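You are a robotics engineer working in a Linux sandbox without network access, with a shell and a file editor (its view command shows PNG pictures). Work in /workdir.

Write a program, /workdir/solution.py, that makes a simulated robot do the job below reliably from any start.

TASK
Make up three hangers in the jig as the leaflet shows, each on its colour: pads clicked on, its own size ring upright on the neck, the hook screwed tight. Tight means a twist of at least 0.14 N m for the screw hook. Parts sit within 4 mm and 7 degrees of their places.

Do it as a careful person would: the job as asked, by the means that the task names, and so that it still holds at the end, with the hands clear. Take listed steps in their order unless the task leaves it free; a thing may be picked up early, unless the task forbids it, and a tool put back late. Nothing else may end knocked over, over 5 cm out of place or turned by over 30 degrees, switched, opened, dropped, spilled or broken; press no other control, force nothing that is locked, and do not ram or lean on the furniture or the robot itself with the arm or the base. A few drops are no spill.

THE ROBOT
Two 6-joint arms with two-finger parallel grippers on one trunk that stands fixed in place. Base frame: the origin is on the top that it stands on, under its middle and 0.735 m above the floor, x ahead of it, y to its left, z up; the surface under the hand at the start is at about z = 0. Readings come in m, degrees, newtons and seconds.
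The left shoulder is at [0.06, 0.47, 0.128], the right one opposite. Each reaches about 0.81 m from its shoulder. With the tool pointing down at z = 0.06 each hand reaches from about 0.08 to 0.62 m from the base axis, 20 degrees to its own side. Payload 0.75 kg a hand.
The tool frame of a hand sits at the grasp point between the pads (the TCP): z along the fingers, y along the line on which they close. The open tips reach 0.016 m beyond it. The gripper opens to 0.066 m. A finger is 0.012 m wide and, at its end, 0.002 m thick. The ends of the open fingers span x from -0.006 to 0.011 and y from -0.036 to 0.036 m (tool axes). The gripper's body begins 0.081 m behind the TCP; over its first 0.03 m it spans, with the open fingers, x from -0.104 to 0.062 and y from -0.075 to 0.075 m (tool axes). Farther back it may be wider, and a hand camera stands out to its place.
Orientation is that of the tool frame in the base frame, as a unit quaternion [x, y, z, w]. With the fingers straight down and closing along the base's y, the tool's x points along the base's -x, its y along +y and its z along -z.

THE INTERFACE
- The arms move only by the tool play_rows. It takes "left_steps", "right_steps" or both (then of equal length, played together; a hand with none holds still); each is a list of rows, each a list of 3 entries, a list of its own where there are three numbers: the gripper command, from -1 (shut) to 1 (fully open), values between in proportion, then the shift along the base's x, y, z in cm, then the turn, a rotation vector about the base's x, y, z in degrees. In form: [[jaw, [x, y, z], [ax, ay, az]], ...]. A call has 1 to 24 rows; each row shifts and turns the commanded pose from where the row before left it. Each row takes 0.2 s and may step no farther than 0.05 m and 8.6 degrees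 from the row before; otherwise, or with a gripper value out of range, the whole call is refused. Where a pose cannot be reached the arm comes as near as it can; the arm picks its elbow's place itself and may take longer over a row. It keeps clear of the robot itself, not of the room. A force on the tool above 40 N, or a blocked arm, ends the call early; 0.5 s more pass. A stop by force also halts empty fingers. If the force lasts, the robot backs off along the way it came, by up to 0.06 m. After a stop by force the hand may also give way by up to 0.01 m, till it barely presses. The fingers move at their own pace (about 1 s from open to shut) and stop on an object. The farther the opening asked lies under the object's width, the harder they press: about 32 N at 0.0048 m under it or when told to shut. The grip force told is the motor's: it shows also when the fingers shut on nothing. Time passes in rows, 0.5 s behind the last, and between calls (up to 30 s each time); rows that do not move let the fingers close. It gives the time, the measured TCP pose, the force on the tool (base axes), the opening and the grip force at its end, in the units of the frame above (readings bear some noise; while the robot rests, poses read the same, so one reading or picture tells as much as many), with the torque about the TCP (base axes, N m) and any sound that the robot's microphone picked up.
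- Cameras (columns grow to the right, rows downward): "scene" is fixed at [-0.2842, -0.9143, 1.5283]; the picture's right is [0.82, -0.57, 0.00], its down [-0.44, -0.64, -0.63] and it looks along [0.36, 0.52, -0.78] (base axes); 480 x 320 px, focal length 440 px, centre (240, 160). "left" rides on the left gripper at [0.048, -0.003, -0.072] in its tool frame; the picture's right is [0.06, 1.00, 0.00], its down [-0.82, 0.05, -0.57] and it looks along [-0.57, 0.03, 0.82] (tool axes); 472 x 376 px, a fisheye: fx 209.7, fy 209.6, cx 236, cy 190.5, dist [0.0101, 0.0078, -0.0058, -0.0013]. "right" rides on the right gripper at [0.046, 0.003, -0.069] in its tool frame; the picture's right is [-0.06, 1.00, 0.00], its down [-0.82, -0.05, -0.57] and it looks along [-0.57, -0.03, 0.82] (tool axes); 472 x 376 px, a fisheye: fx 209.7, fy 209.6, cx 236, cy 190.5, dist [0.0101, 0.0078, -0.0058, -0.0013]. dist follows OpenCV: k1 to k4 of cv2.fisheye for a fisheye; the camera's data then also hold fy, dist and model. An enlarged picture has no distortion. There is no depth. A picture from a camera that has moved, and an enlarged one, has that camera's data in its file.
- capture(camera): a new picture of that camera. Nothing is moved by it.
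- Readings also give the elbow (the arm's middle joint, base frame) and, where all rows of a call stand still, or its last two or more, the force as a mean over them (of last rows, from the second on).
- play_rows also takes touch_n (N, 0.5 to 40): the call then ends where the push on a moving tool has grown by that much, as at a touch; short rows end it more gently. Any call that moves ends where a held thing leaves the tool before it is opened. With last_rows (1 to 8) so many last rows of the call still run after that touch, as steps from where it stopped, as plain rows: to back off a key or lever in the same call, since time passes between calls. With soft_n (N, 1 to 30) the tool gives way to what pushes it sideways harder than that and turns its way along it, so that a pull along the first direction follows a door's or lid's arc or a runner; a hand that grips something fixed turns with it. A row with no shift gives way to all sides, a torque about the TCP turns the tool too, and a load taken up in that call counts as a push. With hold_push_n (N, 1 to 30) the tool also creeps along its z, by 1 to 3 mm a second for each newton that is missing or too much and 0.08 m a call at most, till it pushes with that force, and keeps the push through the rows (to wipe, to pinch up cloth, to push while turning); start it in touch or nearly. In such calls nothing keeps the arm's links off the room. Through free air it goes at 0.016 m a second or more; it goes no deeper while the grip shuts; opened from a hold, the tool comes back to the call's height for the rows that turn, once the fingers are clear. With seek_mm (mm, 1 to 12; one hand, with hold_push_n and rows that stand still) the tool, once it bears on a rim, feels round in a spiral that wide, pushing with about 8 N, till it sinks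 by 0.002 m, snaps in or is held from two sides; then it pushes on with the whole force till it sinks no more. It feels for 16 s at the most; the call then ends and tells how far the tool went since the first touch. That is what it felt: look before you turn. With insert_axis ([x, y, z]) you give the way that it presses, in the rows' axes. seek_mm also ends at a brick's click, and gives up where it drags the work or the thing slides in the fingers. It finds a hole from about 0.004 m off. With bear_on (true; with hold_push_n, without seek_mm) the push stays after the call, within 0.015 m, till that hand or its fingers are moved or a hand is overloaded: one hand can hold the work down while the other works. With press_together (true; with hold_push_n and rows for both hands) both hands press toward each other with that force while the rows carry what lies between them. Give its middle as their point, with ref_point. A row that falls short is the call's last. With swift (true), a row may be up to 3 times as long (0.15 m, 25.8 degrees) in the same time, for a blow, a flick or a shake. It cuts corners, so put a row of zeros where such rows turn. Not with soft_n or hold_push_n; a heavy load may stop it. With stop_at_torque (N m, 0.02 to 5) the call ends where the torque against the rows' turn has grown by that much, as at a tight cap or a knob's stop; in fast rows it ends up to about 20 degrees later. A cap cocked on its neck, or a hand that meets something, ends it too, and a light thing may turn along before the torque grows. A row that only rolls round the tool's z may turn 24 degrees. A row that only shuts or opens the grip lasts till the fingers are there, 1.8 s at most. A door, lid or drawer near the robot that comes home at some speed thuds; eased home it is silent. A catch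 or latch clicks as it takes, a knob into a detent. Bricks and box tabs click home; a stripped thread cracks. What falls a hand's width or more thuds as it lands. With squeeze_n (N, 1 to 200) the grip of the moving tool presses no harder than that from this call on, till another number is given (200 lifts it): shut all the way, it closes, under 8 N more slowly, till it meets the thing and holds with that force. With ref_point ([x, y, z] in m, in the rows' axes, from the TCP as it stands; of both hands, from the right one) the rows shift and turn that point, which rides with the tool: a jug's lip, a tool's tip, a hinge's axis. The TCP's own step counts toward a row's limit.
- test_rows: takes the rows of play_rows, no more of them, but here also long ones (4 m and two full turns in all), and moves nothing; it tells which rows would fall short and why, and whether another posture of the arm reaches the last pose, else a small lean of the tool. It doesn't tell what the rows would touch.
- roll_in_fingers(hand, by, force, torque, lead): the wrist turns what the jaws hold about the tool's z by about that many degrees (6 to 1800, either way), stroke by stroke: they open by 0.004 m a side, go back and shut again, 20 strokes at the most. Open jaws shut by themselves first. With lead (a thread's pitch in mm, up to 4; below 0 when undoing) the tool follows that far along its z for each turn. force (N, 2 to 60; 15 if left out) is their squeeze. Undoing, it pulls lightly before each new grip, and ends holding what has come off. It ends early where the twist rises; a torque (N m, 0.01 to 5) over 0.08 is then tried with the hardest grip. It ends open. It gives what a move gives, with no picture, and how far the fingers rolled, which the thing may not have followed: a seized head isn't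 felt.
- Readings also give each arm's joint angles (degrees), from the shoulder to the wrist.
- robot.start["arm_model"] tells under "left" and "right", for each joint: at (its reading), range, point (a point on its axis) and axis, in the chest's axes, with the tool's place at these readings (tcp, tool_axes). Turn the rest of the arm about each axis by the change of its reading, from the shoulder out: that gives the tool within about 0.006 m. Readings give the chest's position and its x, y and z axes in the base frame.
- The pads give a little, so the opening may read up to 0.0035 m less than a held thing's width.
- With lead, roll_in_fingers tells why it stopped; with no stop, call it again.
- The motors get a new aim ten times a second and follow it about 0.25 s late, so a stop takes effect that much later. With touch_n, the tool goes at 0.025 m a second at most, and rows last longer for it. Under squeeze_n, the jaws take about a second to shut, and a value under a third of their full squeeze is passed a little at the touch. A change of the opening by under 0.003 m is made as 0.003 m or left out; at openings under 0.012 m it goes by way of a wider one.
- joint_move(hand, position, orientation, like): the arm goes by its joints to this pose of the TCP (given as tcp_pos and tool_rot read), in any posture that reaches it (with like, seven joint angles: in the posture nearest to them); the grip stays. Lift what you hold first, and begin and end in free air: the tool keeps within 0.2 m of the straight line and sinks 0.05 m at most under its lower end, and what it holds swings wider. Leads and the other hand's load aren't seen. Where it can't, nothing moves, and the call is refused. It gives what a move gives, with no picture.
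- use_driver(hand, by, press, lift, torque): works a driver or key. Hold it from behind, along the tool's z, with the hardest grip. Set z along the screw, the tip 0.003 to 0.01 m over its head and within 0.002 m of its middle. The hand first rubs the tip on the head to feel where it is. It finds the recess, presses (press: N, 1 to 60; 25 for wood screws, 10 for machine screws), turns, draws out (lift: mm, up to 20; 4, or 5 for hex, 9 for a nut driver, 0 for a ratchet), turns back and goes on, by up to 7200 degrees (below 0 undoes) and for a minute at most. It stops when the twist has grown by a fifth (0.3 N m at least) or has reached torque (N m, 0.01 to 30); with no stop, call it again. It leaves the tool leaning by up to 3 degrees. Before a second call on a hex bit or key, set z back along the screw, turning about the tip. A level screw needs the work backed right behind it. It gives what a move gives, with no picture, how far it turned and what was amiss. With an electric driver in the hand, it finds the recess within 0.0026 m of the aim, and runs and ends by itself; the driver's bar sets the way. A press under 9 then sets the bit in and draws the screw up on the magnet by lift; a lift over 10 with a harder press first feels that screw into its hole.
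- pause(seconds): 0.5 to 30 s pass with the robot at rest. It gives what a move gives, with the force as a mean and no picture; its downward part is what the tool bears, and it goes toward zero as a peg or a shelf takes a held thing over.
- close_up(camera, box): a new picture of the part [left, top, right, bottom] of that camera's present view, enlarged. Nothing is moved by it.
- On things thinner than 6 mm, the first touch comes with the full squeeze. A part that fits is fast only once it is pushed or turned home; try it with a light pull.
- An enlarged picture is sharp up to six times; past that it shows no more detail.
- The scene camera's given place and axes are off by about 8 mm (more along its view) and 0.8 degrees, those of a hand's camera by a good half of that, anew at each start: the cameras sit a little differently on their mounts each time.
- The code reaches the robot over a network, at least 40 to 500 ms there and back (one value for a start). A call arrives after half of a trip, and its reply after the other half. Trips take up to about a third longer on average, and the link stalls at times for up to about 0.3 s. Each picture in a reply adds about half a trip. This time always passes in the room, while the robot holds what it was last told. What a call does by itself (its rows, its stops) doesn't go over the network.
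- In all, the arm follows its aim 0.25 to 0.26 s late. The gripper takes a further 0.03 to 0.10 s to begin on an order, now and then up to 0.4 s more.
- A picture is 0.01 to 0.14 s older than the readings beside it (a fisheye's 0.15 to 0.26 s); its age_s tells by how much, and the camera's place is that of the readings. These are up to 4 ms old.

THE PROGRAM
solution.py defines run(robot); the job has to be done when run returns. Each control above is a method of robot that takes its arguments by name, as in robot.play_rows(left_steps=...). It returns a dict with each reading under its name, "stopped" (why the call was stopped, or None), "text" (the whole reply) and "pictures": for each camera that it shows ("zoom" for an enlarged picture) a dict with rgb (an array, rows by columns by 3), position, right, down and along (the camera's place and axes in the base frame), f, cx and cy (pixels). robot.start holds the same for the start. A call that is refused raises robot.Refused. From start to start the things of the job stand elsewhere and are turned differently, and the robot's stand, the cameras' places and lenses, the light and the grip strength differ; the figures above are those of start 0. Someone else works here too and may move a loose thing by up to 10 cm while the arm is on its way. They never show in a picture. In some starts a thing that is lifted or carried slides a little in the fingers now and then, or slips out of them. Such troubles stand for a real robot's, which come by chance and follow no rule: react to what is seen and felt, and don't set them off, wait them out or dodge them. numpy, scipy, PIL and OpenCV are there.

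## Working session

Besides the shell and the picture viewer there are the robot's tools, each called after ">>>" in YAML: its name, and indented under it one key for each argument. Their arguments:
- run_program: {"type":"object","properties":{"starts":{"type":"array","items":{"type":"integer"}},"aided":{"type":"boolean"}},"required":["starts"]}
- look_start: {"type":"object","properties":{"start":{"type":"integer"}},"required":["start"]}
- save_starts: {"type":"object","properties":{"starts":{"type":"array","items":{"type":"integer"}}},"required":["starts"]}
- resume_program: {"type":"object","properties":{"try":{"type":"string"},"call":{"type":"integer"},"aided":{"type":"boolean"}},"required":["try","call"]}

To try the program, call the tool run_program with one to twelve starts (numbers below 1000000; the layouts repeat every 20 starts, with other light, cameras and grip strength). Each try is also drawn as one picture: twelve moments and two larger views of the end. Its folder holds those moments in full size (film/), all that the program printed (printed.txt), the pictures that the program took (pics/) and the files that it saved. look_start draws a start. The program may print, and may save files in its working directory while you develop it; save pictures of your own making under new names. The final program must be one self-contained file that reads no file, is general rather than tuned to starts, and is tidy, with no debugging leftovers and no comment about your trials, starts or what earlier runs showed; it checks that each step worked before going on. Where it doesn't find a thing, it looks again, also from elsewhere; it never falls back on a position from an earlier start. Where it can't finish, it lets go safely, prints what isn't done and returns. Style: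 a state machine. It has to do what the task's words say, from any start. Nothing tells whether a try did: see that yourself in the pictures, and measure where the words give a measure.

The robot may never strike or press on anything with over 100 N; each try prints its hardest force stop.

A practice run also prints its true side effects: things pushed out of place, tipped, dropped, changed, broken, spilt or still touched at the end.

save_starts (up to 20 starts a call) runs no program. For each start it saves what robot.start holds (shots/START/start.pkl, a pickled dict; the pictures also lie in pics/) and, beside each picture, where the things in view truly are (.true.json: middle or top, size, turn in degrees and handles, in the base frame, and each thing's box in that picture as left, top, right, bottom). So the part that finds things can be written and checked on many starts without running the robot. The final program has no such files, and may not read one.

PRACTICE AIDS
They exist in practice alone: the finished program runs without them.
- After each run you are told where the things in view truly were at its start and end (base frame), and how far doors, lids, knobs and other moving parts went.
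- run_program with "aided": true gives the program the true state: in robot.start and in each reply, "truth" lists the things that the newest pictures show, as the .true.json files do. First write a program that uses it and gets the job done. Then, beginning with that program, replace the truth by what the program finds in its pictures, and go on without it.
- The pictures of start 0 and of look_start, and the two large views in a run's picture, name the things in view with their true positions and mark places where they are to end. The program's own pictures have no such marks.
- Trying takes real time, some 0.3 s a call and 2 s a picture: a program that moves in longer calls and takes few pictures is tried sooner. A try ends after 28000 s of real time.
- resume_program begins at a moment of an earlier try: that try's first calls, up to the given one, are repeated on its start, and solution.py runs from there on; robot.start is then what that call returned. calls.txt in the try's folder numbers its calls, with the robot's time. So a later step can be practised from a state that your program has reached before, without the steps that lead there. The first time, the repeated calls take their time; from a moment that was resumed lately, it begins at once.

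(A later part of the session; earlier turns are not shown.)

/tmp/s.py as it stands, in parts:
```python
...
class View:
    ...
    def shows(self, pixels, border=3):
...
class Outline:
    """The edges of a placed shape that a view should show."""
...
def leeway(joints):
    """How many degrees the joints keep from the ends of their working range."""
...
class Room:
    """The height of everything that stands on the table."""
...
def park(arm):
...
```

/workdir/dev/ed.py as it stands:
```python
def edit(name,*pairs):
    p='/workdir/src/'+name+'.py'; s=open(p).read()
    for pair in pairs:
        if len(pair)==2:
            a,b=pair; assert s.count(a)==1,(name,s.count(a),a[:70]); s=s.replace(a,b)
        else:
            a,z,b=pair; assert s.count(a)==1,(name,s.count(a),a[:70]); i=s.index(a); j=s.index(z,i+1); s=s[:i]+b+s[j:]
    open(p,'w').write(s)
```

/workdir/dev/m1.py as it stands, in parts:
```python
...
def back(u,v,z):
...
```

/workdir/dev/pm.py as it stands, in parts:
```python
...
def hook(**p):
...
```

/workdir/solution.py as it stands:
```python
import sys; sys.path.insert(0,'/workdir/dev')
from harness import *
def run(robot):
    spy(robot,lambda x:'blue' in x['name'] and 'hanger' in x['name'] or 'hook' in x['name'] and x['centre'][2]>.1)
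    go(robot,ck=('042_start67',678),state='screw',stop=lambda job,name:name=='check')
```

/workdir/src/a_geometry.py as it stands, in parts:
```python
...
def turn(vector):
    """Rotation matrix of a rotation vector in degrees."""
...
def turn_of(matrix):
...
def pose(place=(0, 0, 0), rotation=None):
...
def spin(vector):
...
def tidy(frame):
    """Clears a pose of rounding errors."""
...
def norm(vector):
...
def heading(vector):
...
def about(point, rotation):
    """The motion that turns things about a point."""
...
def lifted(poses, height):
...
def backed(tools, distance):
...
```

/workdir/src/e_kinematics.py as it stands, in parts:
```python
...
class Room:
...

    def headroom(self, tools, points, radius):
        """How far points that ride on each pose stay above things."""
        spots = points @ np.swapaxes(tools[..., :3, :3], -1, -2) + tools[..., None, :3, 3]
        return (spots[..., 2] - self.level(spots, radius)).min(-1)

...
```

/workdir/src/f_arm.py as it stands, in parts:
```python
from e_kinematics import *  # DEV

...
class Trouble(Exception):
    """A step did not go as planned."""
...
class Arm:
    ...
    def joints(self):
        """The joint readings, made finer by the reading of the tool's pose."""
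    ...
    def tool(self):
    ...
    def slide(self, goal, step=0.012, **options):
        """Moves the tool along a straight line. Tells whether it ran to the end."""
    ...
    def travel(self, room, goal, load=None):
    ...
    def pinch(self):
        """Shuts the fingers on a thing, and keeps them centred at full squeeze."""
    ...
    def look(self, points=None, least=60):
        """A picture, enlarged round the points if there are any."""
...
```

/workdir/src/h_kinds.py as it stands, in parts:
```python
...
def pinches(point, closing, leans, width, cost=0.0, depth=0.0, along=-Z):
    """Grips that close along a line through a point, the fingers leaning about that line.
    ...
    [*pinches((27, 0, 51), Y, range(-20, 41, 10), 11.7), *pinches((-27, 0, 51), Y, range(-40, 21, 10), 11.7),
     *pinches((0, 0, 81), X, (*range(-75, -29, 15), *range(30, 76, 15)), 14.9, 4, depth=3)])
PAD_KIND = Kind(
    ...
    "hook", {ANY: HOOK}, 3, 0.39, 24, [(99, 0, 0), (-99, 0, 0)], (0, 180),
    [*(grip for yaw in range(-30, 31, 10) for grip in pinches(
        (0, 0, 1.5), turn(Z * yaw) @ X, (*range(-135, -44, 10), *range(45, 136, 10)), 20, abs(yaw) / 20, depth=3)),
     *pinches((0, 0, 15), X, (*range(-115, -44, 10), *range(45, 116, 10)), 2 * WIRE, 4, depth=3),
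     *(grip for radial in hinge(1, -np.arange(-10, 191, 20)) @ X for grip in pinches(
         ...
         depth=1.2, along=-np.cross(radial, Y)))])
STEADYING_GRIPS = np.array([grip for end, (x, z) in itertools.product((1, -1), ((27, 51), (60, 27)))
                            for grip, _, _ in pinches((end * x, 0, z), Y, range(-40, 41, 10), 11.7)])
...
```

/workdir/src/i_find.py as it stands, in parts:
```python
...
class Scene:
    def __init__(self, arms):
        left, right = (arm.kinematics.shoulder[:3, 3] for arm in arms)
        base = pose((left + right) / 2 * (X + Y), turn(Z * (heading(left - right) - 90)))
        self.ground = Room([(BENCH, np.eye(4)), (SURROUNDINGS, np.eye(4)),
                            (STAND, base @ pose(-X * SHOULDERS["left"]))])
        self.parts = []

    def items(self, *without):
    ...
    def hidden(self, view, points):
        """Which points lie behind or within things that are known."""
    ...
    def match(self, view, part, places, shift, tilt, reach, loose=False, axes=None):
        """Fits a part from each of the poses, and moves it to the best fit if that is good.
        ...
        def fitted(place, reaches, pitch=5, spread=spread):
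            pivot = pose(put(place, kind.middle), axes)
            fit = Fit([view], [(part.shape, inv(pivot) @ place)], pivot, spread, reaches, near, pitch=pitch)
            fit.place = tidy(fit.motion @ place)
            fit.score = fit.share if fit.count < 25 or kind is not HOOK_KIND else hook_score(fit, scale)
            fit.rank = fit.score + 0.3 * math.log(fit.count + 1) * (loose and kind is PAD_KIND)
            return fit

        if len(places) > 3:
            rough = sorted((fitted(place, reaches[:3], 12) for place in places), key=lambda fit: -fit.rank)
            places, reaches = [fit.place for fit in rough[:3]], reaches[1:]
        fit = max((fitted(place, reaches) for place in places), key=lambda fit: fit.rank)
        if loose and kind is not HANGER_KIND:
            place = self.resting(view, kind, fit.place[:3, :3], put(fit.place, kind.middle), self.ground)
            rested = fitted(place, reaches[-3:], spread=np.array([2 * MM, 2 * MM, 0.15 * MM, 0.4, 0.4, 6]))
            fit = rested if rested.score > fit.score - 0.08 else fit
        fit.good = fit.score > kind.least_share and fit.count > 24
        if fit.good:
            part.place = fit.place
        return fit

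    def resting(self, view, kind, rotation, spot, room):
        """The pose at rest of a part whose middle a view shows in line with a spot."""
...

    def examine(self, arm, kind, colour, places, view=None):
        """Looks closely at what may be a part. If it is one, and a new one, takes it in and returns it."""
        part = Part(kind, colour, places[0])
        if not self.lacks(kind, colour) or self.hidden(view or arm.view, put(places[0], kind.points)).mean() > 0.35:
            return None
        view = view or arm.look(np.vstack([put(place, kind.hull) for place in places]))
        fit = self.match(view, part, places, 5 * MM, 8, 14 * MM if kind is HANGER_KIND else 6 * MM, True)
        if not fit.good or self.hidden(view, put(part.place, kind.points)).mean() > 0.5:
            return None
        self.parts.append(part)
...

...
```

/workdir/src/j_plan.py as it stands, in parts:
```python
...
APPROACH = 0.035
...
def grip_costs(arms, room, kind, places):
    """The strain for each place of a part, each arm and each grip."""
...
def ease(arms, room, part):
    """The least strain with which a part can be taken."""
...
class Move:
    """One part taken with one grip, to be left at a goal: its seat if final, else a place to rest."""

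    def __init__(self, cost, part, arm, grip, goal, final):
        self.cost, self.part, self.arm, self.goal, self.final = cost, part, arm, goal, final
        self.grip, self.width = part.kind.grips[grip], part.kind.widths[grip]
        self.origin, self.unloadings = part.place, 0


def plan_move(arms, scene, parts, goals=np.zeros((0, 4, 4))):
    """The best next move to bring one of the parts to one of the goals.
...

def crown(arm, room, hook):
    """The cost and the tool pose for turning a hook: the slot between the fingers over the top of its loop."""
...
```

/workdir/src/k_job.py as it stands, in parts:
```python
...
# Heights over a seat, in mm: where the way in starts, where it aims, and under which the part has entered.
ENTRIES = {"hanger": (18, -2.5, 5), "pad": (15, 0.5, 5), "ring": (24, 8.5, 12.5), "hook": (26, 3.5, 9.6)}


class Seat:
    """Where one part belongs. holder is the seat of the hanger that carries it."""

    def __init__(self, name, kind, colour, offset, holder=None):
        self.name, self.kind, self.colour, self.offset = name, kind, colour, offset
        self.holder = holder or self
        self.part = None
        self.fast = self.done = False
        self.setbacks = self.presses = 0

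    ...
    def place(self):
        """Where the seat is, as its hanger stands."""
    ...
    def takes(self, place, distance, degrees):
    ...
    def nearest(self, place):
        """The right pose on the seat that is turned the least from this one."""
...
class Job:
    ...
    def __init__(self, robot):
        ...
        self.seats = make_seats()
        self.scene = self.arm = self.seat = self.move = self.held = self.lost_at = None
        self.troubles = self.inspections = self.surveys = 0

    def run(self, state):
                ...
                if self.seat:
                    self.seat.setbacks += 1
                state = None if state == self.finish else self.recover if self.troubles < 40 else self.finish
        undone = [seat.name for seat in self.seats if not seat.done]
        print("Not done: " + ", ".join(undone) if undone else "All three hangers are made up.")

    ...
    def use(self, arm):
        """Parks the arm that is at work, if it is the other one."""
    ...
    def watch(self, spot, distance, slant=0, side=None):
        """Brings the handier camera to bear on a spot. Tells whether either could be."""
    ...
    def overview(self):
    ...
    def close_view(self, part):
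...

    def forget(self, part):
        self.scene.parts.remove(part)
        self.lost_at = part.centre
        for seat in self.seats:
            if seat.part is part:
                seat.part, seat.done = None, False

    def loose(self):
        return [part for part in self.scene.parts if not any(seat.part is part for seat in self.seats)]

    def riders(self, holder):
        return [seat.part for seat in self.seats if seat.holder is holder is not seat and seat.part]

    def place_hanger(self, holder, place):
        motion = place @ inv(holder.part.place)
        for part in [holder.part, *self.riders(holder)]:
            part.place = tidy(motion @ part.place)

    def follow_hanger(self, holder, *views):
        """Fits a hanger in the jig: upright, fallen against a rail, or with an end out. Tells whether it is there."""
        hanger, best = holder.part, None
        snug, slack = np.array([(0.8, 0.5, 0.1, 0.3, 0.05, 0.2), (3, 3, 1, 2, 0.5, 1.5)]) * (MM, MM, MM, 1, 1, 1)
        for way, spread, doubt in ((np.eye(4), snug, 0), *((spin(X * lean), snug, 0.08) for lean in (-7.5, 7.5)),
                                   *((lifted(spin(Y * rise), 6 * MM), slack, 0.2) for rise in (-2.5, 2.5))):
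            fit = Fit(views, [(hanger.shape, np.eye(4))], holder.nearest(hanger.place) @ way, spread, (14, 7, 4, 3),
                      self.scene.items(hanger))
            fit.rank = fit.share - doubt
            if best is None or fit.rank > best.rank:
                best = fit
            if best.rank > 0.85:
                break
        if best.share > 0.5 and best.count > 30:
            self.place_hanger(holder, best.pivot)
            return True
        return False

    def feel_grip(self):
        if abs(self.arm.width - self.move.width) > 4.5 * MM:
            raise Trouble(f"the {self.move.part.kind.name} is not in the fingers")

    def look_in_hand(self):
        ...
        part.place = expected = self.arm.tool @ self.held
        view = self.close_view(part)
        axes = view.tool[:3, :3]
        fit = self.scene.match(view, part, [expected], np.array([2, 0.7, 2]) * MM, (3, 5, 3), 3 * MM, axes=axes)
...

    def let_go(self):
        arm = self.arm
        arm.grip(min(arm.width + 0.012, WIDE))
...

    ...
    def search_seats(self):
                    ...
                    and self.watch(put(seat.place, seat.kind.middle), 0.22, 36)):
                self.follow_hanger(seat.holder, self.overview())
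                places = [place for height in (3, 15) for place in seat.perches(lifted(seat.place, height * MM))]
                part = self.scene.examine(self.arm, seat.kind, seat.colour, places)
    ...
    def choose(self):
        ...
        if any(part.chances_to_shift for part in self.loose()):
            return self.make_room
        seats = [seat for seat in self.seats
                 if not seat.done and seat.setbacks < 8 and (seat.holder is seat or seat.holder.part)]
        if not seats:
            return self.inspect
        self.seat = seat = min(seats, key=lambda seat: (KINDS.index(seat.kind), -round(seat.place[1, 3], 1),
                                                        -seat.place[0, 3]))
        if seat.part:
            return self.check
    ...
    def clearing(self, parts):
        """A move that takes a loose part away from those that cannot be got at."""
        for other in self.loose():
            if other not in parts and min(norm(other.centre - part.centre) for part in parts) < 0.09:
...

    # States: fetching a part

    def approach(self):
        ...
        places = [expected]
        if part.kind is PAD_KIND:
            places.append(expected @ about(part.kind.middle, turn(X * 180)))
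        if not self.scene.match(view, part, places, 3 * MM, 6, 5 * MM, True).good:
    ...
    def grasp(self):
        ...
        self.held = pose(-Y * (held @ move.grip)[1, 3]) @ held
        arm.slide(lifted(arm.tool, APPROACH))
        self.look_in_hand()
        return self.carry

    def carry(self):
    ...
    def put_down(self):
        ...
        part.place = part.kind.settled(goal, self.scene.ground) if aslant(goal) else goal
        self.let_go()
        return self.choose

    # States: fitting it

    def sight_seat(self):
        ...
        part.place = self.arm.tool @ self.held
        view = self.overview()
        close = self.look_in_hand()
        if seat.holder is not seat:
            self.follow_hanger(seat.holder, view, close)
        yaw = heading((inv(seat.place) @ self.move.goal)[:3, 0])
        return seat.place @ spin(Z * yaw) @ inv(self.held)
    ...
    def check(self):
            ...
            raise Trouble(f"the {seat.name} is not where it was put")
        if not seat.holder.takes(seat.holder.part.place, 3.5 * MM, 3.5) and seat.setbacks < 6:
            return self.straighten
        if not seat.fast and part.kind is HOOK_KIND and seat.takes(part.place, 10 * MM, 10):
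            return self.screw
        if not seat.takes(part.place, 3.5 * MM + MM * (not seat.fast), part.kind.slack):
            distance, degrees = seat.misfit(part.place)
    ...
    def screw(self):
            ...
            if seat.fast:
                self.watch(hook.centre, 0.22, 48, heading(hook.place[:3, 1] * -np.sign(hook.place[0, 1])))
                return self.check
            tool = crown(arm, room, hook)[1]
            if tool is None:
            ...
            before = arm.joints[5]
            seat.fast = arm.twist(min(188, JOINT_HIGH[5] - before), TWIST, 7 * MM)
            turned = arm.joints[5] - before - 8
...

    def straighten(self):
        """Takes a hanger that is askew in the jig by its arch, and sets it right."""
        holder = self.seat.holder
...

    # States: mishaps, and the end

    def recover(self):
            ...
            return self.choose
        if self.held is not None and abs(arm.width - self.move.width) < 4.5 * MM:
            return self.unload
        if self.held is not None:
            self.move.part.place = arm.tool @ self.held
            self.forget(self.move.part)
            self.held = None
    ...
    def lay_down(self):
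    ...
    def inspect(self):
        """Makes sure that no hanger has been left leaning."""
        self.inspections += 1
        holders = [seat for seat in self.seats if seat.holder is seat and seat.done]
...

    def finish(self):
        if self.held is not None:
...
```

View /workdir/view/t.png

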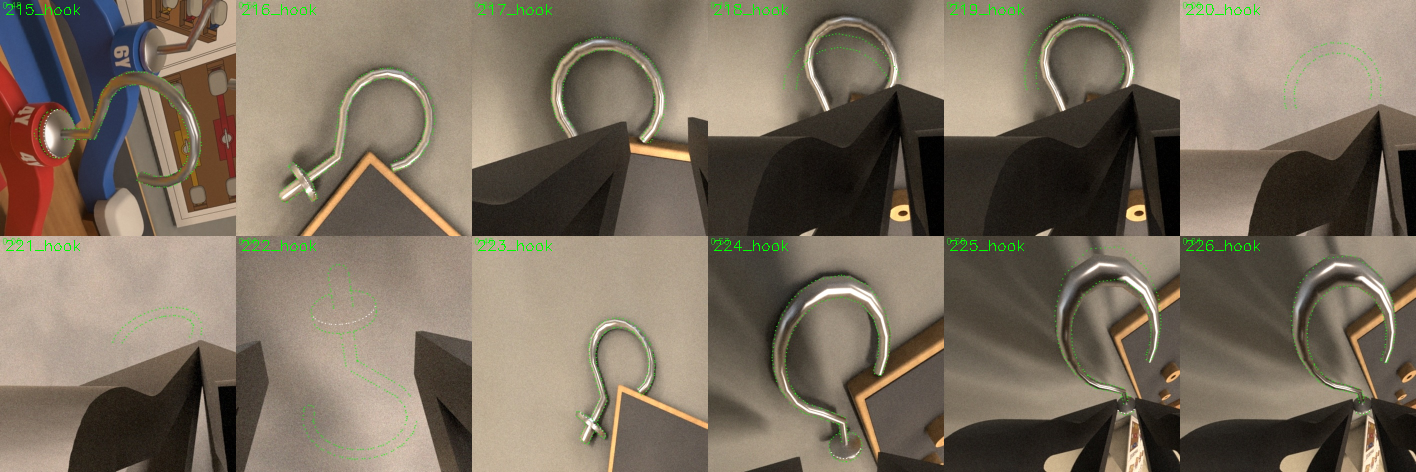

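```bash
cd /workdir/dev; python3 - <<'E'
from ed import edit
edit('e_kinematics',('''    def headroom(self''','''    def trimmed(self):
        """The same room with all its edges set back a little."""
        room = Room([])
        room.heights = cv2.erode(self.heights, np.ones((5, 5)))
        return room

    def headroom(self'''))
edit('h_kinds',
('''     *pinches((0, 0, 81), X,''','''     *pinches((60, 0, 27), Y, range(-40, 41, 10), 11.7, 5), *pinches((-60, 0, 27), Y, range(-40, 41, 10), 11.7, 5),
     *pinches((0, 0, 81), X,'''),
('''    [*(grip for yaw in range(-30, 31, 10) for grip in pinches(
        (0, 0, 1.5), turn(Z * yaw) @ X, (*range(-135, -44, 10), *range(45, 136, 10)), 20, abs(yaw) / 20, depth=3)),
''','''    [*(grip for yaw, (depth, cost) in itertools.product(range(-30, 31, 10), ((5, 0), (3, 2))) for grip in pinches(
        (0, 0, 1.5), turn(Z * yaw) @ X, (*range(-135, -44, 10), *range(45, 136, 10)), 20, cost + abs(yaw) / 20, depth)),
'''),
('STEADYING_GRIPS = ','KINDS = ',''))
edit('i_find',
('''        self.parts = []
''','''        self.inner_ground = self.ground.trimmed()
        self.parts = []
'''),
('''            fit.rank = fit.score + 0.3 * math.log(fit.count + 1) * (loose and kind is PAD_KIND)
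''','''            fit.good = fit.score > kind.least_share and fit.count > 24
            fit.rank = fit.score + 0.3 * math.log(fit.count + 1) * (loose and kind is PAD_KIND and fit.good)
'''),
('''            place = self.resting(view, kind, fit.place[:3, :3]''','''        if fit.good:
            part.place''','''            places = [self.resting(view, kind, fit.place[:3, :3], put(fit.place, kind.middle), ground)
                      for ground in (self.ground, self.inner_ground)]
            level = np.array([2 * MM, 2 * MM, 0.15 * MM, 0.4, 0.4, 6])
            rested = max((fitted(place, reaches[-3:], spread=level) for place in places), key=lambda fit: fit.score)
            fit = rested if rested.score > fit.score - 0.08 else fit
        fit.view, fit.scale = view, scale
'''),
('''    def examine(self''','''    def stands_out(self, fit):
        """Whether a fit holds on the edges that no known thing accounts for."""
        known = [Outline(fit.view, shape, place, pitch=2).pixels for shape, place in [(BENCH, np.eye(4)), *self.items()]]
        new = cKDTree(np.vstack(known)).query(fit.outlines[0].pixels)[0] > 2.5 * MM * fit.scale
        return (fit.misses[new] < 1.5).sum() > 0.4 * (new.sum() + 1)

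    def examine(self'''),
('''        if not fit.good or self.hidden(view, put(part.place, kind.points)).mean() > 0.5:
''','''        if (not fit.good or self.hidden(view, put(part.place, kind.points)).mean() > 0.5
                or kind is PAD_KIND and not self.stands_out(fit)):
'''))
edit('j_plan',('''        self.origin, self.unloadings = part.place, 0
''','''        self.origin, self.unloadings, self.to_hold = part.place, 0, False
'''),
('''def crown(arm''','''def plan_lift(arms, scene, hanger, riders, part):
    """A move that takes a hanger out of the jig, so that the other hand can get at a part beside it."""
    costs = grip_costs(arms, scene.room(hanger), HANGER_KIND, hanger.place[None])[0] + HANGER_KIND.costs
    costs += [[ease([helper], scene.room(part, hanger, *riders), part)] for helper in arms[::-1]]
    arm, grip = np.unravel_index(np.argmin(costs), costs.shape)
    move = Move(costs.min(), hanger, arms[arm], grip, hanger.place, True)
    move.to_hold = True
    return move


def crown(arm'''))
edit('k_job',
('''"hook": (26, 3.5, 9.6)}
''','''"hook": (26, 3.5, 9.6)}

# How a hanger can stand in the jig: upright, fallen against a rail, or with one end up on its stop.
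# Each stance is a pose on the seat, the doubt of that pose, and how much better it has to fit than upright does.
SNUG, SLACK = np.array([(0.8, 0.5, 0.1, 0.3, 0.05, 0.2), (4, 2.5, 0.7, 2.5, 0.3, 1.2)]) * (MM, MM, MM, 1, 1, 1)
SEATED = [(np.eye(4), SNUG, 0), *((spin(X * lean), SNUG, 0.08) for lean in (-7.5, 7.5))]
END_UP = [(pose(np.array([7 * end, 0, 6]) * MM, turn(Y * -2.45 * end)), SLACK, 0.1) for end in (-1, 1)]
OUT_OF_SIGHT = pose(-Z)
'''),
('''    """Where one part belongs. holder is the seat of the hanger that carries it."""
''','''    """Where one part belongs. holder is the seat of the hanger that carries it.

    fast tells that the part is clicked on or screwed tight; doubted, that a hanger needs a good look.
    """
'''),
('self.fast = self.done = False','self.fast = self.done = self.doubted = False'),
('''        self.scene = self.arm = self.seat = self.move = self.held = self.lost_at = None
        self.troubles = self.inspections = self.surveys = 0
''','''        self.holders = [seat for seat in self.seats if seat.holder is seat]
        self.scene = self.arm = self.seat = self.move = self.held = self.lost_at = self.paused = None
        self.troubles = self.surveys = 0
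        self.inspected = False
'''),
('''                    self.seat.setbacks += 1
                state =''','''                    self.seat.setbacks += 1
                    self.seat.holder.doubted = True
                state ='''),
('''    def forget(self, part):
''','''    def let_go(self):
''','''    def forget(self, part):
        self.scene.parts.remove(part)
        self.lost_at = part.centre
        for seat in self.seats:
            if seat.part is part:
                seat.part, seat.done = None, False
                self.stow_riders(seat)

    def loose(self):
        return [part for part in self.scene.parts if not any(seat.part is part for seat in self.seats)]

    def riders(self, holder):
        """The seats on a hanger that have their parts."""
        return [seat for seat in self.seats if seat.holder is holder is not seat and seat.part]

    def stow_riders(self, holder):
        """What sits on a hanger leaves the jig with it, and is checked anew when that is back."""
        for seat in self.riders(holder):
            seat.part.place, seat.done = OUT_OF_SIGHT, False

    def place_hanger(self, holder, place):
        motion = place @ inv(holder.part.place)
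        for seat in [holder, *self.riders(holder)]:
            seat.part.place = tidy(motion @ seat.part.place)

    def follow_hanger(self, holder, views, stances=SEATED):
        """Fits a hanger in the jig, with the pads that are fast on it. Returns how much of it was seen."""
        hanger, best = holder.part, None
        pads = [seat for seat in self.riders(holder) if seat.kind is PAD_KIND and seat.fast]
        shapes = [(hanger.shape, np.eye(4)), *((PAD, seat.offset) for seat in pads)]
        others = self.scene.items(hanger, *(seat.part for seat in pads))
        for way, spread, handicap in stances:
            fit = Fit(views, shapes, holder.nearest(hanger.place) @ way, spread, (14, 7, 4, 3), others)
            fit.rank = fit.share - handicap
            if best is None or fit.rank > best.rank:
                best = fit
            if best.rank > 0.88:
                break
        if best.count < 30:
            return 0.0
        holder.doubted |= best.share < 0.62
        if best.share > 0.5:
            self.place_hanger(holder, best.pivot)
        return best.share

    def is_holding(self):
        return self.arm.width > 1 * MM and abs(self.arm.width - self.move.width) < 4.5 * MM

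    def feel_grip(self):
        if not self.is_holding():
            raise Trouble(f"the {self.move.part.kind.name} is not in the fingers")

    def look_in_hand(self):
        """Notes how the part sits in the fingers, between which it may have slid. Returns the fit."""
        part = self.move.part
        self.feel_grip()
        part.place = expected = self.arm.tool @ self.held
        view = self.close_view(part)
        axes = view.tool[:3, :3]
        fit = self.scene.match(view, part, [expected], np.array([2, 0.7, 2]) * MM, (3, 5, 3), 3 * MM, axes=axes)
        if fit.score < part.kind.least_share + 0.2:
            slid = [about(put(view.tool, TIP), turn(axes[:, 1] * tilt)) @ expected for tilt in range(-30, 31, 10)]
            wider = self.scene.match(view, part, slid, np.array([5, 1, 5]) * MM, (5, 8, 5), 7 * MM, axes=axes)
            doubt = 0.05 + gap(wider.place, expected)[1] / 300 + 0.1 * (part.kind is HOOK_KIND)
            fit = wider if wider.good and wider.score - doubt > fit.score else fit
        part.place = fit.place if fit.good else expected
        self.held = inv(view.tool) @ part.place
        return fit

'''),
('''                self.follow_hanger(seat.holder, self.overview())
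                places =''','''                self.follow_hanger(seat.holder, [self.overview()])
                places ='''),
('''            return self.make_room
        seats =''','''            return self.make_room
        if self.paused:
            return self.resume
        for holder in self.holders:
            if holder.part and holder.doubted and holder.setbacks < 8:
                self.seat = holder
                return self.review
        seats ='''),
('''        """A move that takes a loose part away from those that cannot be got at."""
''','''    # States: fetching''','''        """A move that takes a loose part, or else a hanger, away from those that cannot be got at."""
        for other in self.loose():
            if other not in parts and min(norm(other.centre - part.centre) for part in parts) < 0.09:
                move = plan_move(self.arms, self.scene, [other])
                if move:
                    return move
        lifts = [(plan_lift(self.arms, self.scene, holder.part, [seat.part for seat in self.riders(holder)], part),
                  holder, part) for holder in self.holders if holder.part for part in parts]
        if not any(np.isfinite(move.cost) for move, _, _ in lifts):
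            self.forget(parts[0])
            raise Trouble(f"there is no way to fetch the {self.seat.name}")
        move, holder, part = min(lifts, key=lambda lift: lift[0].cost)
        self.seat.setbacks += 1
        self.seat, move.frees = holder, part
        holder.part, holder.done = None, False
        return move

'''),
('''        if part.kind is PAD_KIND:
            places.append(''','''        if part.kind is PAD_KIND and abs(expected[2, 2]) > 0.8:
            places.append('''),
('''        arm.slide(lifted(arm.tool, APPROACH))
        self.look_in_hand()
        return self.carry
''','''        if part.kind is HANGER_KIND and move.final:
            self.stow_riders(self.seat)
        arm.slide(lifted(arm.tool, APPROACH))
        if self.look_in_hand().score < part.kind.least_share - 0.2 and self.troubles < 12:
            self.lay_down()
            self.forget(part)
            raise Trouble(f"the {part.kind.name} does not hang as it was taken")
        return self.hold_aside if move.frees else self.carry

    def hold_aside(self):
        """Keeps a hanger up out of the way, and leaves the table to the other hand."""
        move, hanger, arm = self.move, self.move.part, self.arm
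        room, spot = self.scene.room(hanger), arm.kinematics.tool(park(arm))[:3, 3]
        postures = arm.kinematics.joints(np.array([pose(spot, turn(Z * yaw) @ arm.tool[:3, :3])
                                                   for yaw in range(0, 360, 15)]))
        arm.travel(room, postures[np.argmax(leeway(postures).clip(None, 15) - np.abs(postures - arm.joints).max(1) / 20)],
                   put(self.held, hanger.kind.points))
        self.feel_grip()
        hanger.place = arm.tool @ self.held
        self.paused = self.arms, self.seat, move, self.held
        self.arms, self.arm, self.held = [other for other in self.arms if other is not arm], None, None
        move.frees.chances_to_shift = 2
        return self.choose

    def resume(self):
        """Goes on with the hanger that was held aside."""
        self.use(self.paused[2].arm)
        self.arms, self.seat, self.move, self.held = self.paused
        self.paused = None
        self.feel_grip()
        return self.carry
'''),
('''        close = self.look_in_hand()
        if seat.holder is not seat:
            self.follow_hanger(seat.holder, view, close)
''','''        close = self.look_in_hand().view
        if seat.holder is not seat:
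            self.follow_hanger(seat.holder, [view, close])
'''),
('''        self.let_go()
        return self.check

    def height_over_seat''','''        for rider in self.riders(seat):
            rider.part.place = rider.place
        self.let_go()
        return self.check

    def height_over_seat'''),
('''            view = self.overview()
            if part.kind is HANGER_KIND:
''','''            view = self.close_view(part)
''','''            seen = self.follow_hanger(seat.holder, [self.overview()])
            if part.kind is HANGER_KIND:
                seat.doubted |= seen < 0.7
                return True
'''),
('''        if not seat.holder.takes(seat.holder.part.place, 3.5 * MM, 3.5) and seat.setbacks < 6:
            return self.straighten
''','''        if not seat.holder.takes(seat.holder.part.place, 3.5 * MM, 3.5) and seat.setbacks < 6:
            seat.setbacks += 0.5
            seat.holder.doubted = True
            return self.choose
'''),
('''                self.watch(hook.centre, 0.22, 48, heading(hook.place[:3, 1] * -np.sign(hook.place[0, 1])))
                return self.check
''','''                seat.holder.doubted = True
                return self.choose
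'''),
('''                self.follow_hanger(seat.holder, self.overview())
            arm.follow''','''                self.follow_hanger(seat.holder, [self.overview()])
            arm.follow'''),
('TWIST, 7 * MM)','TWIST, 8 * MM)'),
('''    def straighten(self):
''','''    # States: mishaps''','''    def review(self):
        """Takes a good look at how a hanger stands, from more places the less the first shows."""
        holder, views, seen = self.seat, [], 0
        for slant, side in ((44, 180), (0, None), (36, 120), (36, 240)):
            if seen < 0.78 - 0.04 * len(views) and self.watch(put(holder.place, Z * 0.06), 0.24, slant, side):
                views.append(self.overview())
                seen = self.follow_hanger(holder, views, SEATED + END_UP)
        if seen <= 0.5:
            self.forget(holder.part)
            raise Trouble(f"the {holder.name} is not in the jig")
        holder.doubted = not holder.takes(holder.part.place, 3.5 * MM, 3.5)
        holder.done = not holder.doubted
        return self.choose if holder.done else self.straighten

    def straighten(self):
        """Takes a hanger that is askew in the jig by its arch, brings it over its slot and sets it down."""
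        holder, hanger = self.seat, self.seat.part
        holder.setbacks += 1
        upright = holder.nearest(hanger.place)
        costs = grip_costs(self.arms, self.scene.room(hanger), HANGER_KIND, np.array([upright, hanger.place])).sum(0)
        costs += HANGER_KIND.costs + [[arm is not self.arm] for arm in self.arms]
        if np.isinf(costs.min()):
            raise Trouble("the hanger cannot be got at")
        arm, grip = np.unravel_index(np.argmin(costs), costs.shape)
        arm, grip = self.arms[arm], HANGER_KIND.grips[grip]
        self.use(arm)
        arm.opening = 0.026
        arm.travel(self.room(), arm.kinematics.joints(backed(hanger.place @ grip, APPROACH)))
        self.overview()
        arm.slide(hanger.place @ grip, 0.006)
        arm.pinch()
        askew = inv(upright) @ hanger.place
        arm.slide(upright @ pose(Z * (askew[2, 3] + MM), turn(Y * turn_of(askew)[1])) @ grip, 0.002)
        arm.slide(lifted(upright @ grip, -2 * MM), 0.002)
        self.place_hanger(holder, upright)
        self.let_go()
        return self.review

'''),
('''        if self.held is not None and abs(arm.width - self.move.width) < 4.5 * MM:
''','''        if self.held is not None and self.is_holding():
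'''),
('''        """Makes sure that no hanger has been left leaning."""
''','''    def finish(self):''','''        """Looks once more at every hanger, as work on one can disturb another."""
        if self.inspected:
            return self.finish
        self.inspected = True
        for holder in self.holders:
            holder.doubted = True
        return self.choose

'''),
('''        if self.held is not None:
            self.lay_down()
        if self.arm:''','''        if self.paused:
            self.resume()
        if self.held is not None:
            self.lay_down()
        if self.arm:'''))
edit('j_plan',('self.origin, self.unloadings, self.to_hold = part.place, 0, False','self.origin, self.unloadings, self.frees = part.place, 0, None'),
('''    move = Move(costs.min(), hanger, arms[arm], grip, hanger.place, True)
    move.to_hold = True
    return move
''','''    move = Move(costs.min(), hanger, arms[arm], grip, hanger.place, True)
    move.frees = part
    return move
'''),
('''    """One part taken with one grip, to be left at a goal: its seat if final, else a place to rest."""
''','''    """One part taken with one grip, to be left at a goal: its seat if final, else a place to rest.

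    frees is the part, if any, that is to be moved aside while this one is in the air.
    """
'''))
edit('k_job',('''                  holder, part) for holder in self.holders if holder.part for part in parts]
        if not any(np.isfinite(move.cost) for move, _, _ in lifts):
''','''                  holder) for holder in self.holders if holder.part for part in parts]
        if not any(np.isfinite(move.cost) for move, _ in lifts):
'''),
('''        move, holder, part = min(lifts, key=lambda lift: lift[0].cost)
        self.seat.setbacks += 1
        self.seat, move.frees = holder, part
        holder.part, holder.done = None, False
''','''        self.seat.setbacks += 1
        move, self.seat = min(lifts, key=lambda lift: lift[0].cost)
        self.seat.part, self.seat.done = None, False
'''))
E
grep -n "STEADYING\|follow_hanger" ../src/*.py; sed -n '/def sight_part/,/def check/p' ../src/k_job.py
```

```text
../src/k_job.py:165:    def follow_hanger(self, holder, views, stances=SEATED):
../src/k_job.py:250:                self.follow_hanger(seat.holder, [self.overview()])
../src/k_job.py:429:            self.follow_hanger(seat.holder, [view, close])
../src/k_job.py:487:            seen = self.follow_hanger(seat.holder, [self.overview()])
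../src/k_job.py:574:                self.follow_hanger(seat.holder, [self.overview()])
../src/k_job.py:595:                seen = self.follow_hanger(holder, views, SEATED + END_UP)
    def sight_part(self):
        """Finds the part on its seat, from where the arm is or else from other places."""
        seat, part = self.seat, self.seat.part
        for side in (None, 180, 120, 240, 0):
            if side is not None and not self.watch(part.centre, 0.22, 48 if part.kind is HOOK_KIND else 24, side):
                continue
            seen = self.follow_hanger(seat.holder, [self.overview()])
            if part.kind is HANGER_KIND:
                seat.doubted |= seen < 0.7
                return True
            view = self.close_view(part)
            if self.scene.match(view, part, seat.perches(part.place), 2 * MM, (2, 2, 8), 5 * MM).good:
                return True
        return False

    def check(self):
```

```bash
cd /workdir; ls; ls src dev; wc -l src/*; cat dev/harness.py; cat dev/stub.sh; cat dev/build.py; cat dev/tr.sh
```

```text
dev
old
pics
runs
shots
solution.py
src
start0
view
dev:
__pycache__
an1.py
an2.py
boot.py
build.py
bundle.py
calls.py
cmdtrack.py
e1.py
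e40.py
ed.py
ev.py
exp.py
fing.pkl
follow.pkl
grid.py
h_plan.py
harness.py
hookfits.gz
kin.pkl
kin0.py
lib.py
m1.py
md.py
mont.py
mounts.pkl
padcol.pkl
padfit.gz
pads.gz
parts.py
pm.py
scenes.pkl
sp.sh
st.py
st2.py
stops.py
stub.sh
survey.pkl
sv.py
syn.py
t1.py
t10.py
t11.py
t12.py
t13.py
t14.py
t15.py
t16.py
t17.py
t18.py
t19.py
t2.py
t20.py
t21.py
t22.py
t23.py
t24.py
t25.py
t26.py
t27.py
t28.py
t29.py
t3.py
t30.py
t31.py
t32.py
t33.py
t34.py
t35.py
t36.py
t37.py
t38.py
t39.py
t4.py
t5.py
t50.py
t51.py
t52.py
t53.py
t54.py
t55.py
t56.py
t57.py
t58.py
t59.py
t6.py
t60.py
t61.py
t62.py
t63.py
t64.py
t65.py
t66.py
t67.py
t7.py
t8.py
t9.py
tile.py
tr.sh
truth.py
tv.py
vis.py
vs.sh

src:
__pycache__
a_geometry.py
b_vision.py
c_models.py
d_parts.py
e_kinematics.py
f_arm.py
g_setup.py
h_kinds.py
i_find.py
j_plan.py
k_job.py
      0 src/__pycache__
    212 src/a_geometry.py
    217 src/b_vision.py
     72 src/c_models.py
     97 src/d_parts.py
    209 src/e_kinematics.py
    349 src/f_arm.py
     93 src/g_setup.py
     98 src/h_kinds.py
    313 src/i_find.py
    148 src/j_plan.py
    690 src/k_job.py
   2498 total
"""Runs the job with a trace, overlays and checkpoints."""
import sys,pickle,os,time,functools,copyreg; sys.path[:0]=['/workdir/dev']
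import shutil,glob
if os.path.basename(os.getcwd())[:3].isdigit() and not os.path.exists('src'): shutil.copytree('/workdir/src','src',ignore=shutil.ignore_patterns('__pycache__'))
sys.path.insert(0,'/workdir/src')
import k_job,i_find,f_arm,j_plan,h_kinds
from k_job import *
from lib import Log
from vis import draw
np.set_printoptions(suppress=True,linewidth=200,precision=1)
SHAPES=[BENCH,SURROUNDINGS,STAND,*FINGERS.values(),*HANGERS.values(),*RINGS.values(),PAD,HOOK,*KINDS]
class P(pickle.Pickler):
    def persistent_id(s,o):
        if isinstance(o,(Shape,Kind)):
            for n,x in enumerate(SHAPES):
                if x is o: return n
        if isinstance(o,Log): return -1
class U(pickle.Unpickler):
    def persistent_load(s,n): return SHAPES[n] if n>=0 else None
Room.__getstate__=lambda s:dict(heights=s.heights.astype(np.float32),widened={})
import gzip
def dump(job,name):
    with gzip.open(name,'wb',1) as f: P(f).dump(job)
def undump(name): return U(gzip.open(name)).load()
TR=[None]; JOB=[None]; N=[0]
def tr(*a):
    if TR[0]: print(*a,file=TR[0],flush=True)
def fmt(T): return '%s %s'%(np.round(T[:3,3]*1e3,1),np.round(turn_of(T)).astype(int))
def snap(view,items,name,text):
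    N[0]+=1; os.makedirs('v',exist_ok=True)
    cv2.imwrite(f'v/{N[0]:03d}_{name}.jpg',draw(view,items,1,200/np.percentile(view.rgb,98),pitch=7,text=text)); return N[0]
_match=Scene.match
def match(s,view,part,places,*a,**k):
    if TR[0]: os.makedirs('m',exist_ok=True); dump((view,part,list(places),a,[p for p in s.parts if p is not part],sys._getframe(1).f_code.co_name),f'm/{N[0]+1:03d}.gz')
    f=_match(s,view,part,places,*a,**k)
    n=snap(view,[(part.shape,f.place)],part.kind.name,'%.2f'%f.score)
    d=gap(places[3 if len(places)==7 else 0],f.place)
    tr('    v%d %s %s %.2f/%d at %s tilt %.0f moved %.1f/%.0f'%(n,part.kind.name,'ok' if f.good else 'NO',f.score,f.count,np.round(put(f.place,part.kind.middle)*1e3,1),angle(f.place[:3,2],Z),d[0]*1e3,d[1])); return f
Scene.match=match
_ls=i_find.lettering_sense
def ls(view,ring):
    r=_ls(view,ring); tr('      letters',r); return r
i_find.lettering_sense=ls
LAST=[None]
_ph=Job.place_hanger
def ph(s,holder,place):
    b=sys._getframe(1).f_locals.get('best')
    if b: LAST[0]=b
    return _ph(s,holder,place)
Job.place_hanger=ph
_sl=Arm.slide
def sl(s,goal,*a,**k):
    before=s.tool; r=_sl(s,goal,*a,**k); fr=sys._getframe(1)
    if TR[0]: print(s.link.robot.n,s.side,fr.f_code.co_name,fr.f_lineno-fr.f_code.co_firstlineno,*np.round(np.concatenate([goal[:3,3]-before[:3,3],s.tool[:3,3]-goal[:3,3],goal[:3,3]-s.kinematics.shoulder[:3,3]])*1e3,2),*np.round(s.joints-s.kinematics.joints(goal),3),*np.round(s.kinematics.joints(goal),2),*np.round(s.kinematics.joints(goal)-s.kinematics.joints(before),2),file=open('slides.txt','a'))
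    return r
Arm.slide=sl
_fh=Job.follow_hanger
def fh(s,holder,*views):
    if TR[0]: os.makedirs('m',exist_ok=True); dump((views,holder.part,holder.place,[p for p in s.scene.parts if p is not holder.part]),f'm/f{N[0]+1:03d}.gz')
    r=_fh(s,holder,*views); n=snap(views[-1],[(holder.part.shape,holder.part.place)],'follow','')
    tr('    v%d follow'%n,r,np.round(holder.part.place[:3,3]*1e3,1),'lean %.1f'%angle(holder.part.place[:3,2],Z),'%.2f'%LAST[0].share); return r
Job.follow_hanger=fh
_tb=Arm.take_bearings
def tb(s,view,*a,**k):
    before=s.tool; r=_tb(s,view,*a,**k)
    if JOB[0] and JOB[0].scene and (not r or gap(before,s.tool)[0]>.0006): tr('    bearings',r,'%.1f'%(gap(before,s.tool)[0]*1e3))
    return r
Arm.take_bearings=tb
_call=Link.call
def call(s,control,**kw):
    r=_call(s,control,**kw)
    if 'time' in r:
        ex=[x[:120] for x in r['text'].splitlines() if x.startswith(('heard','stopped')) or 'out of reach' in x]
        if ex: tr('    !',s.robot.n,*ex)
    return r
Link.call=call
_fg=Job.height_over_seat
def fg(s):
    import linecache; fr=sys._getframe(1)
    if fr.f_code.co_name=='has_sunk_to':
        tr('    peck',np.round((put(s.arm.tool,s.held[:3,3])-s.seat.place[:3,3])*1e3,1),s.arm.reading('ft_force'),s.arm.width)
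    return _fg(s)
Job.height_over_seat=fg
_tw=Arm.twist
def tw(s,*a):
    q=s.joints[5]; r=_tw(s,*a); tr('    twist %.0f>%.0f'%(q,s.joints[5]),r,s.width); return r
Arm.twist=tw
_sh=Arm.shift
def sh(s,*a,**k):
    r=_sh(s,*a,**k); tr('    shift',np.round(put(s.tool,TIP)*1e3,1),s.reading('ft_force')); return r
Arm.shift=sh
STATES='calibrate survey make_room read_ring choose approach grasp carry put_down insert check press screw straighten recover unload inspect finish'.split()
STOP=[lambda job,name:False]
def wrapped(name):
    f=getattr(Job,name)
    @functools.wraps(f)
    def g(s):
        rb=s.link.robot
        if name not in('calibrate','grasp','carry','approach'): dump(s,f'ck/{rb.n:04d}_{name}.gz')
        if STOP[0](s,name): tr('STOP',rb.n); return None
        tr('%d t%.0f %s'%(rb.n,s.link.readings['time'],name)); t=time.process_time()
        try: r=f(s)
        except Trouble as e: tr('  TROUBLE',e); raise
        if name in('choose','make_room') and r.__name__ in('approach','read_ring'):
            m=s.move; tr('  >',s.seat.name if name=='choose' else 'aside '+m.part.kind.name,m.arm.side,'cost %.1f'%m.cost,'final' if m.final else 'rest %s'%fmt(m.goal),'from',np.round(m.part.centre*1e3),'lean %.0f'%angle((m.part.place@m.grip)[:3,2],-Z),'cpu %.0f'%(time.process_time()-t))
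        return r
    setattr(Job,name,g)
for n in STATES: wrapped(n)
def go(robot,ck=None,state=None,stop=None):
    os.makedirs('ck',exist_ok=True); TR[0]=open('trace.txt','w')
    if stop: STOP[0]=stop
    rb=Log(robot)
    if ck:
        run,n=ck; f=sorted(glob.glob(f'/workdir/runs/{run}/ck/{n:04d}_{state or "*"}.gz'),key=os.path.getmtime)[0]
        job=undump(f); job.link.robot=rb; rb.n=n; state=f.split('_',2)[-1][:-3]
    else: job=Job(rb); state='calibrate'
    JOB[0]=job; sys.stdout=TR[0]; job.run(getattr(job,state)); dump(job,'ck/end.gz')
    tr('END t%.0f'%job.link.readings['time'],'calls',rb.n,'cpu %.0f'%time.process_time(),'troubles',job.troubles)
def spy(robot,test):
    """After each play_rows, traces the truth of the things that pass a test."""
    inner=Link.call
    def call(s,control,**kw):
        r=inner(s,control,**kw)
        if control=='play_rows':
            t=robot.capture(camera='scene').get('truth',[]); t=t['things'] if isinstance(t,dict) else t
            a=JOB[0].arm
            tr('      spy',s.robot.n,np.round(a.tool[:3,3]*1e3,1),'q6 %.0f'%a.joints[5],a.reading('ft_force'),a.reading('wrist_torque'),'w%.1f'%(a.width*1e3),' | '.join('%s %s y%s t%s'%(x['name'],np.round(np.array(x['centre'])*1e3,1),x.get('yaw'),x.get('tilt')) for x in t if test(x)))
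        return r
    Link.call=call
#!/bin/bash
cat > /workdir/solution.py <<'E'
import sys; sys.path.insert(0,'/workdir/dev')
from harness import *
def run(robot): go(robot,stop=lambda job,name:job.troubles>=10 or job.link.robot.n>2400)
E
import glob,re,sys
HEAD='''"""Makes up three hangers in the jig: hangers in, pads clicked on, rings on the necks, hooks screwed tight.

The hand cameras find everything by fitting the edges of known shapes. The arms are calibrated on the jig,
and each part is looked at before it is taken, in the hand, and after it has been fitted.
The state machine is the class Job, at the end of the file.
"""
'''
out=HEAD
for f in sorted(glob.glob('/workdir/src/[a-k]_*.py')):
    out+=''.join(l for l in open(f) if not l.rstrip().endswith('# DEV'))
open(sys.argv[1] if len(sys.argv)>1 else '/workdir/solution.py','w').write(out)
#!/bin/bash
for f in /workdir/runs/$1_*/trace.txt; do echo "== $(echo $f | cut -d/ -f4) $(tail -1 $f) $(grep '^Not done' $f | cut -c1-150)"; awk '/^[0-9]+ t[0-9]+ /{c=$1" "$3} /TROUBLE/{print "  ",c,$0}' $f | sed 's/  TROUBLE//' | head -${2:-10}; donewc: src/__pycache__: Is a directory
```

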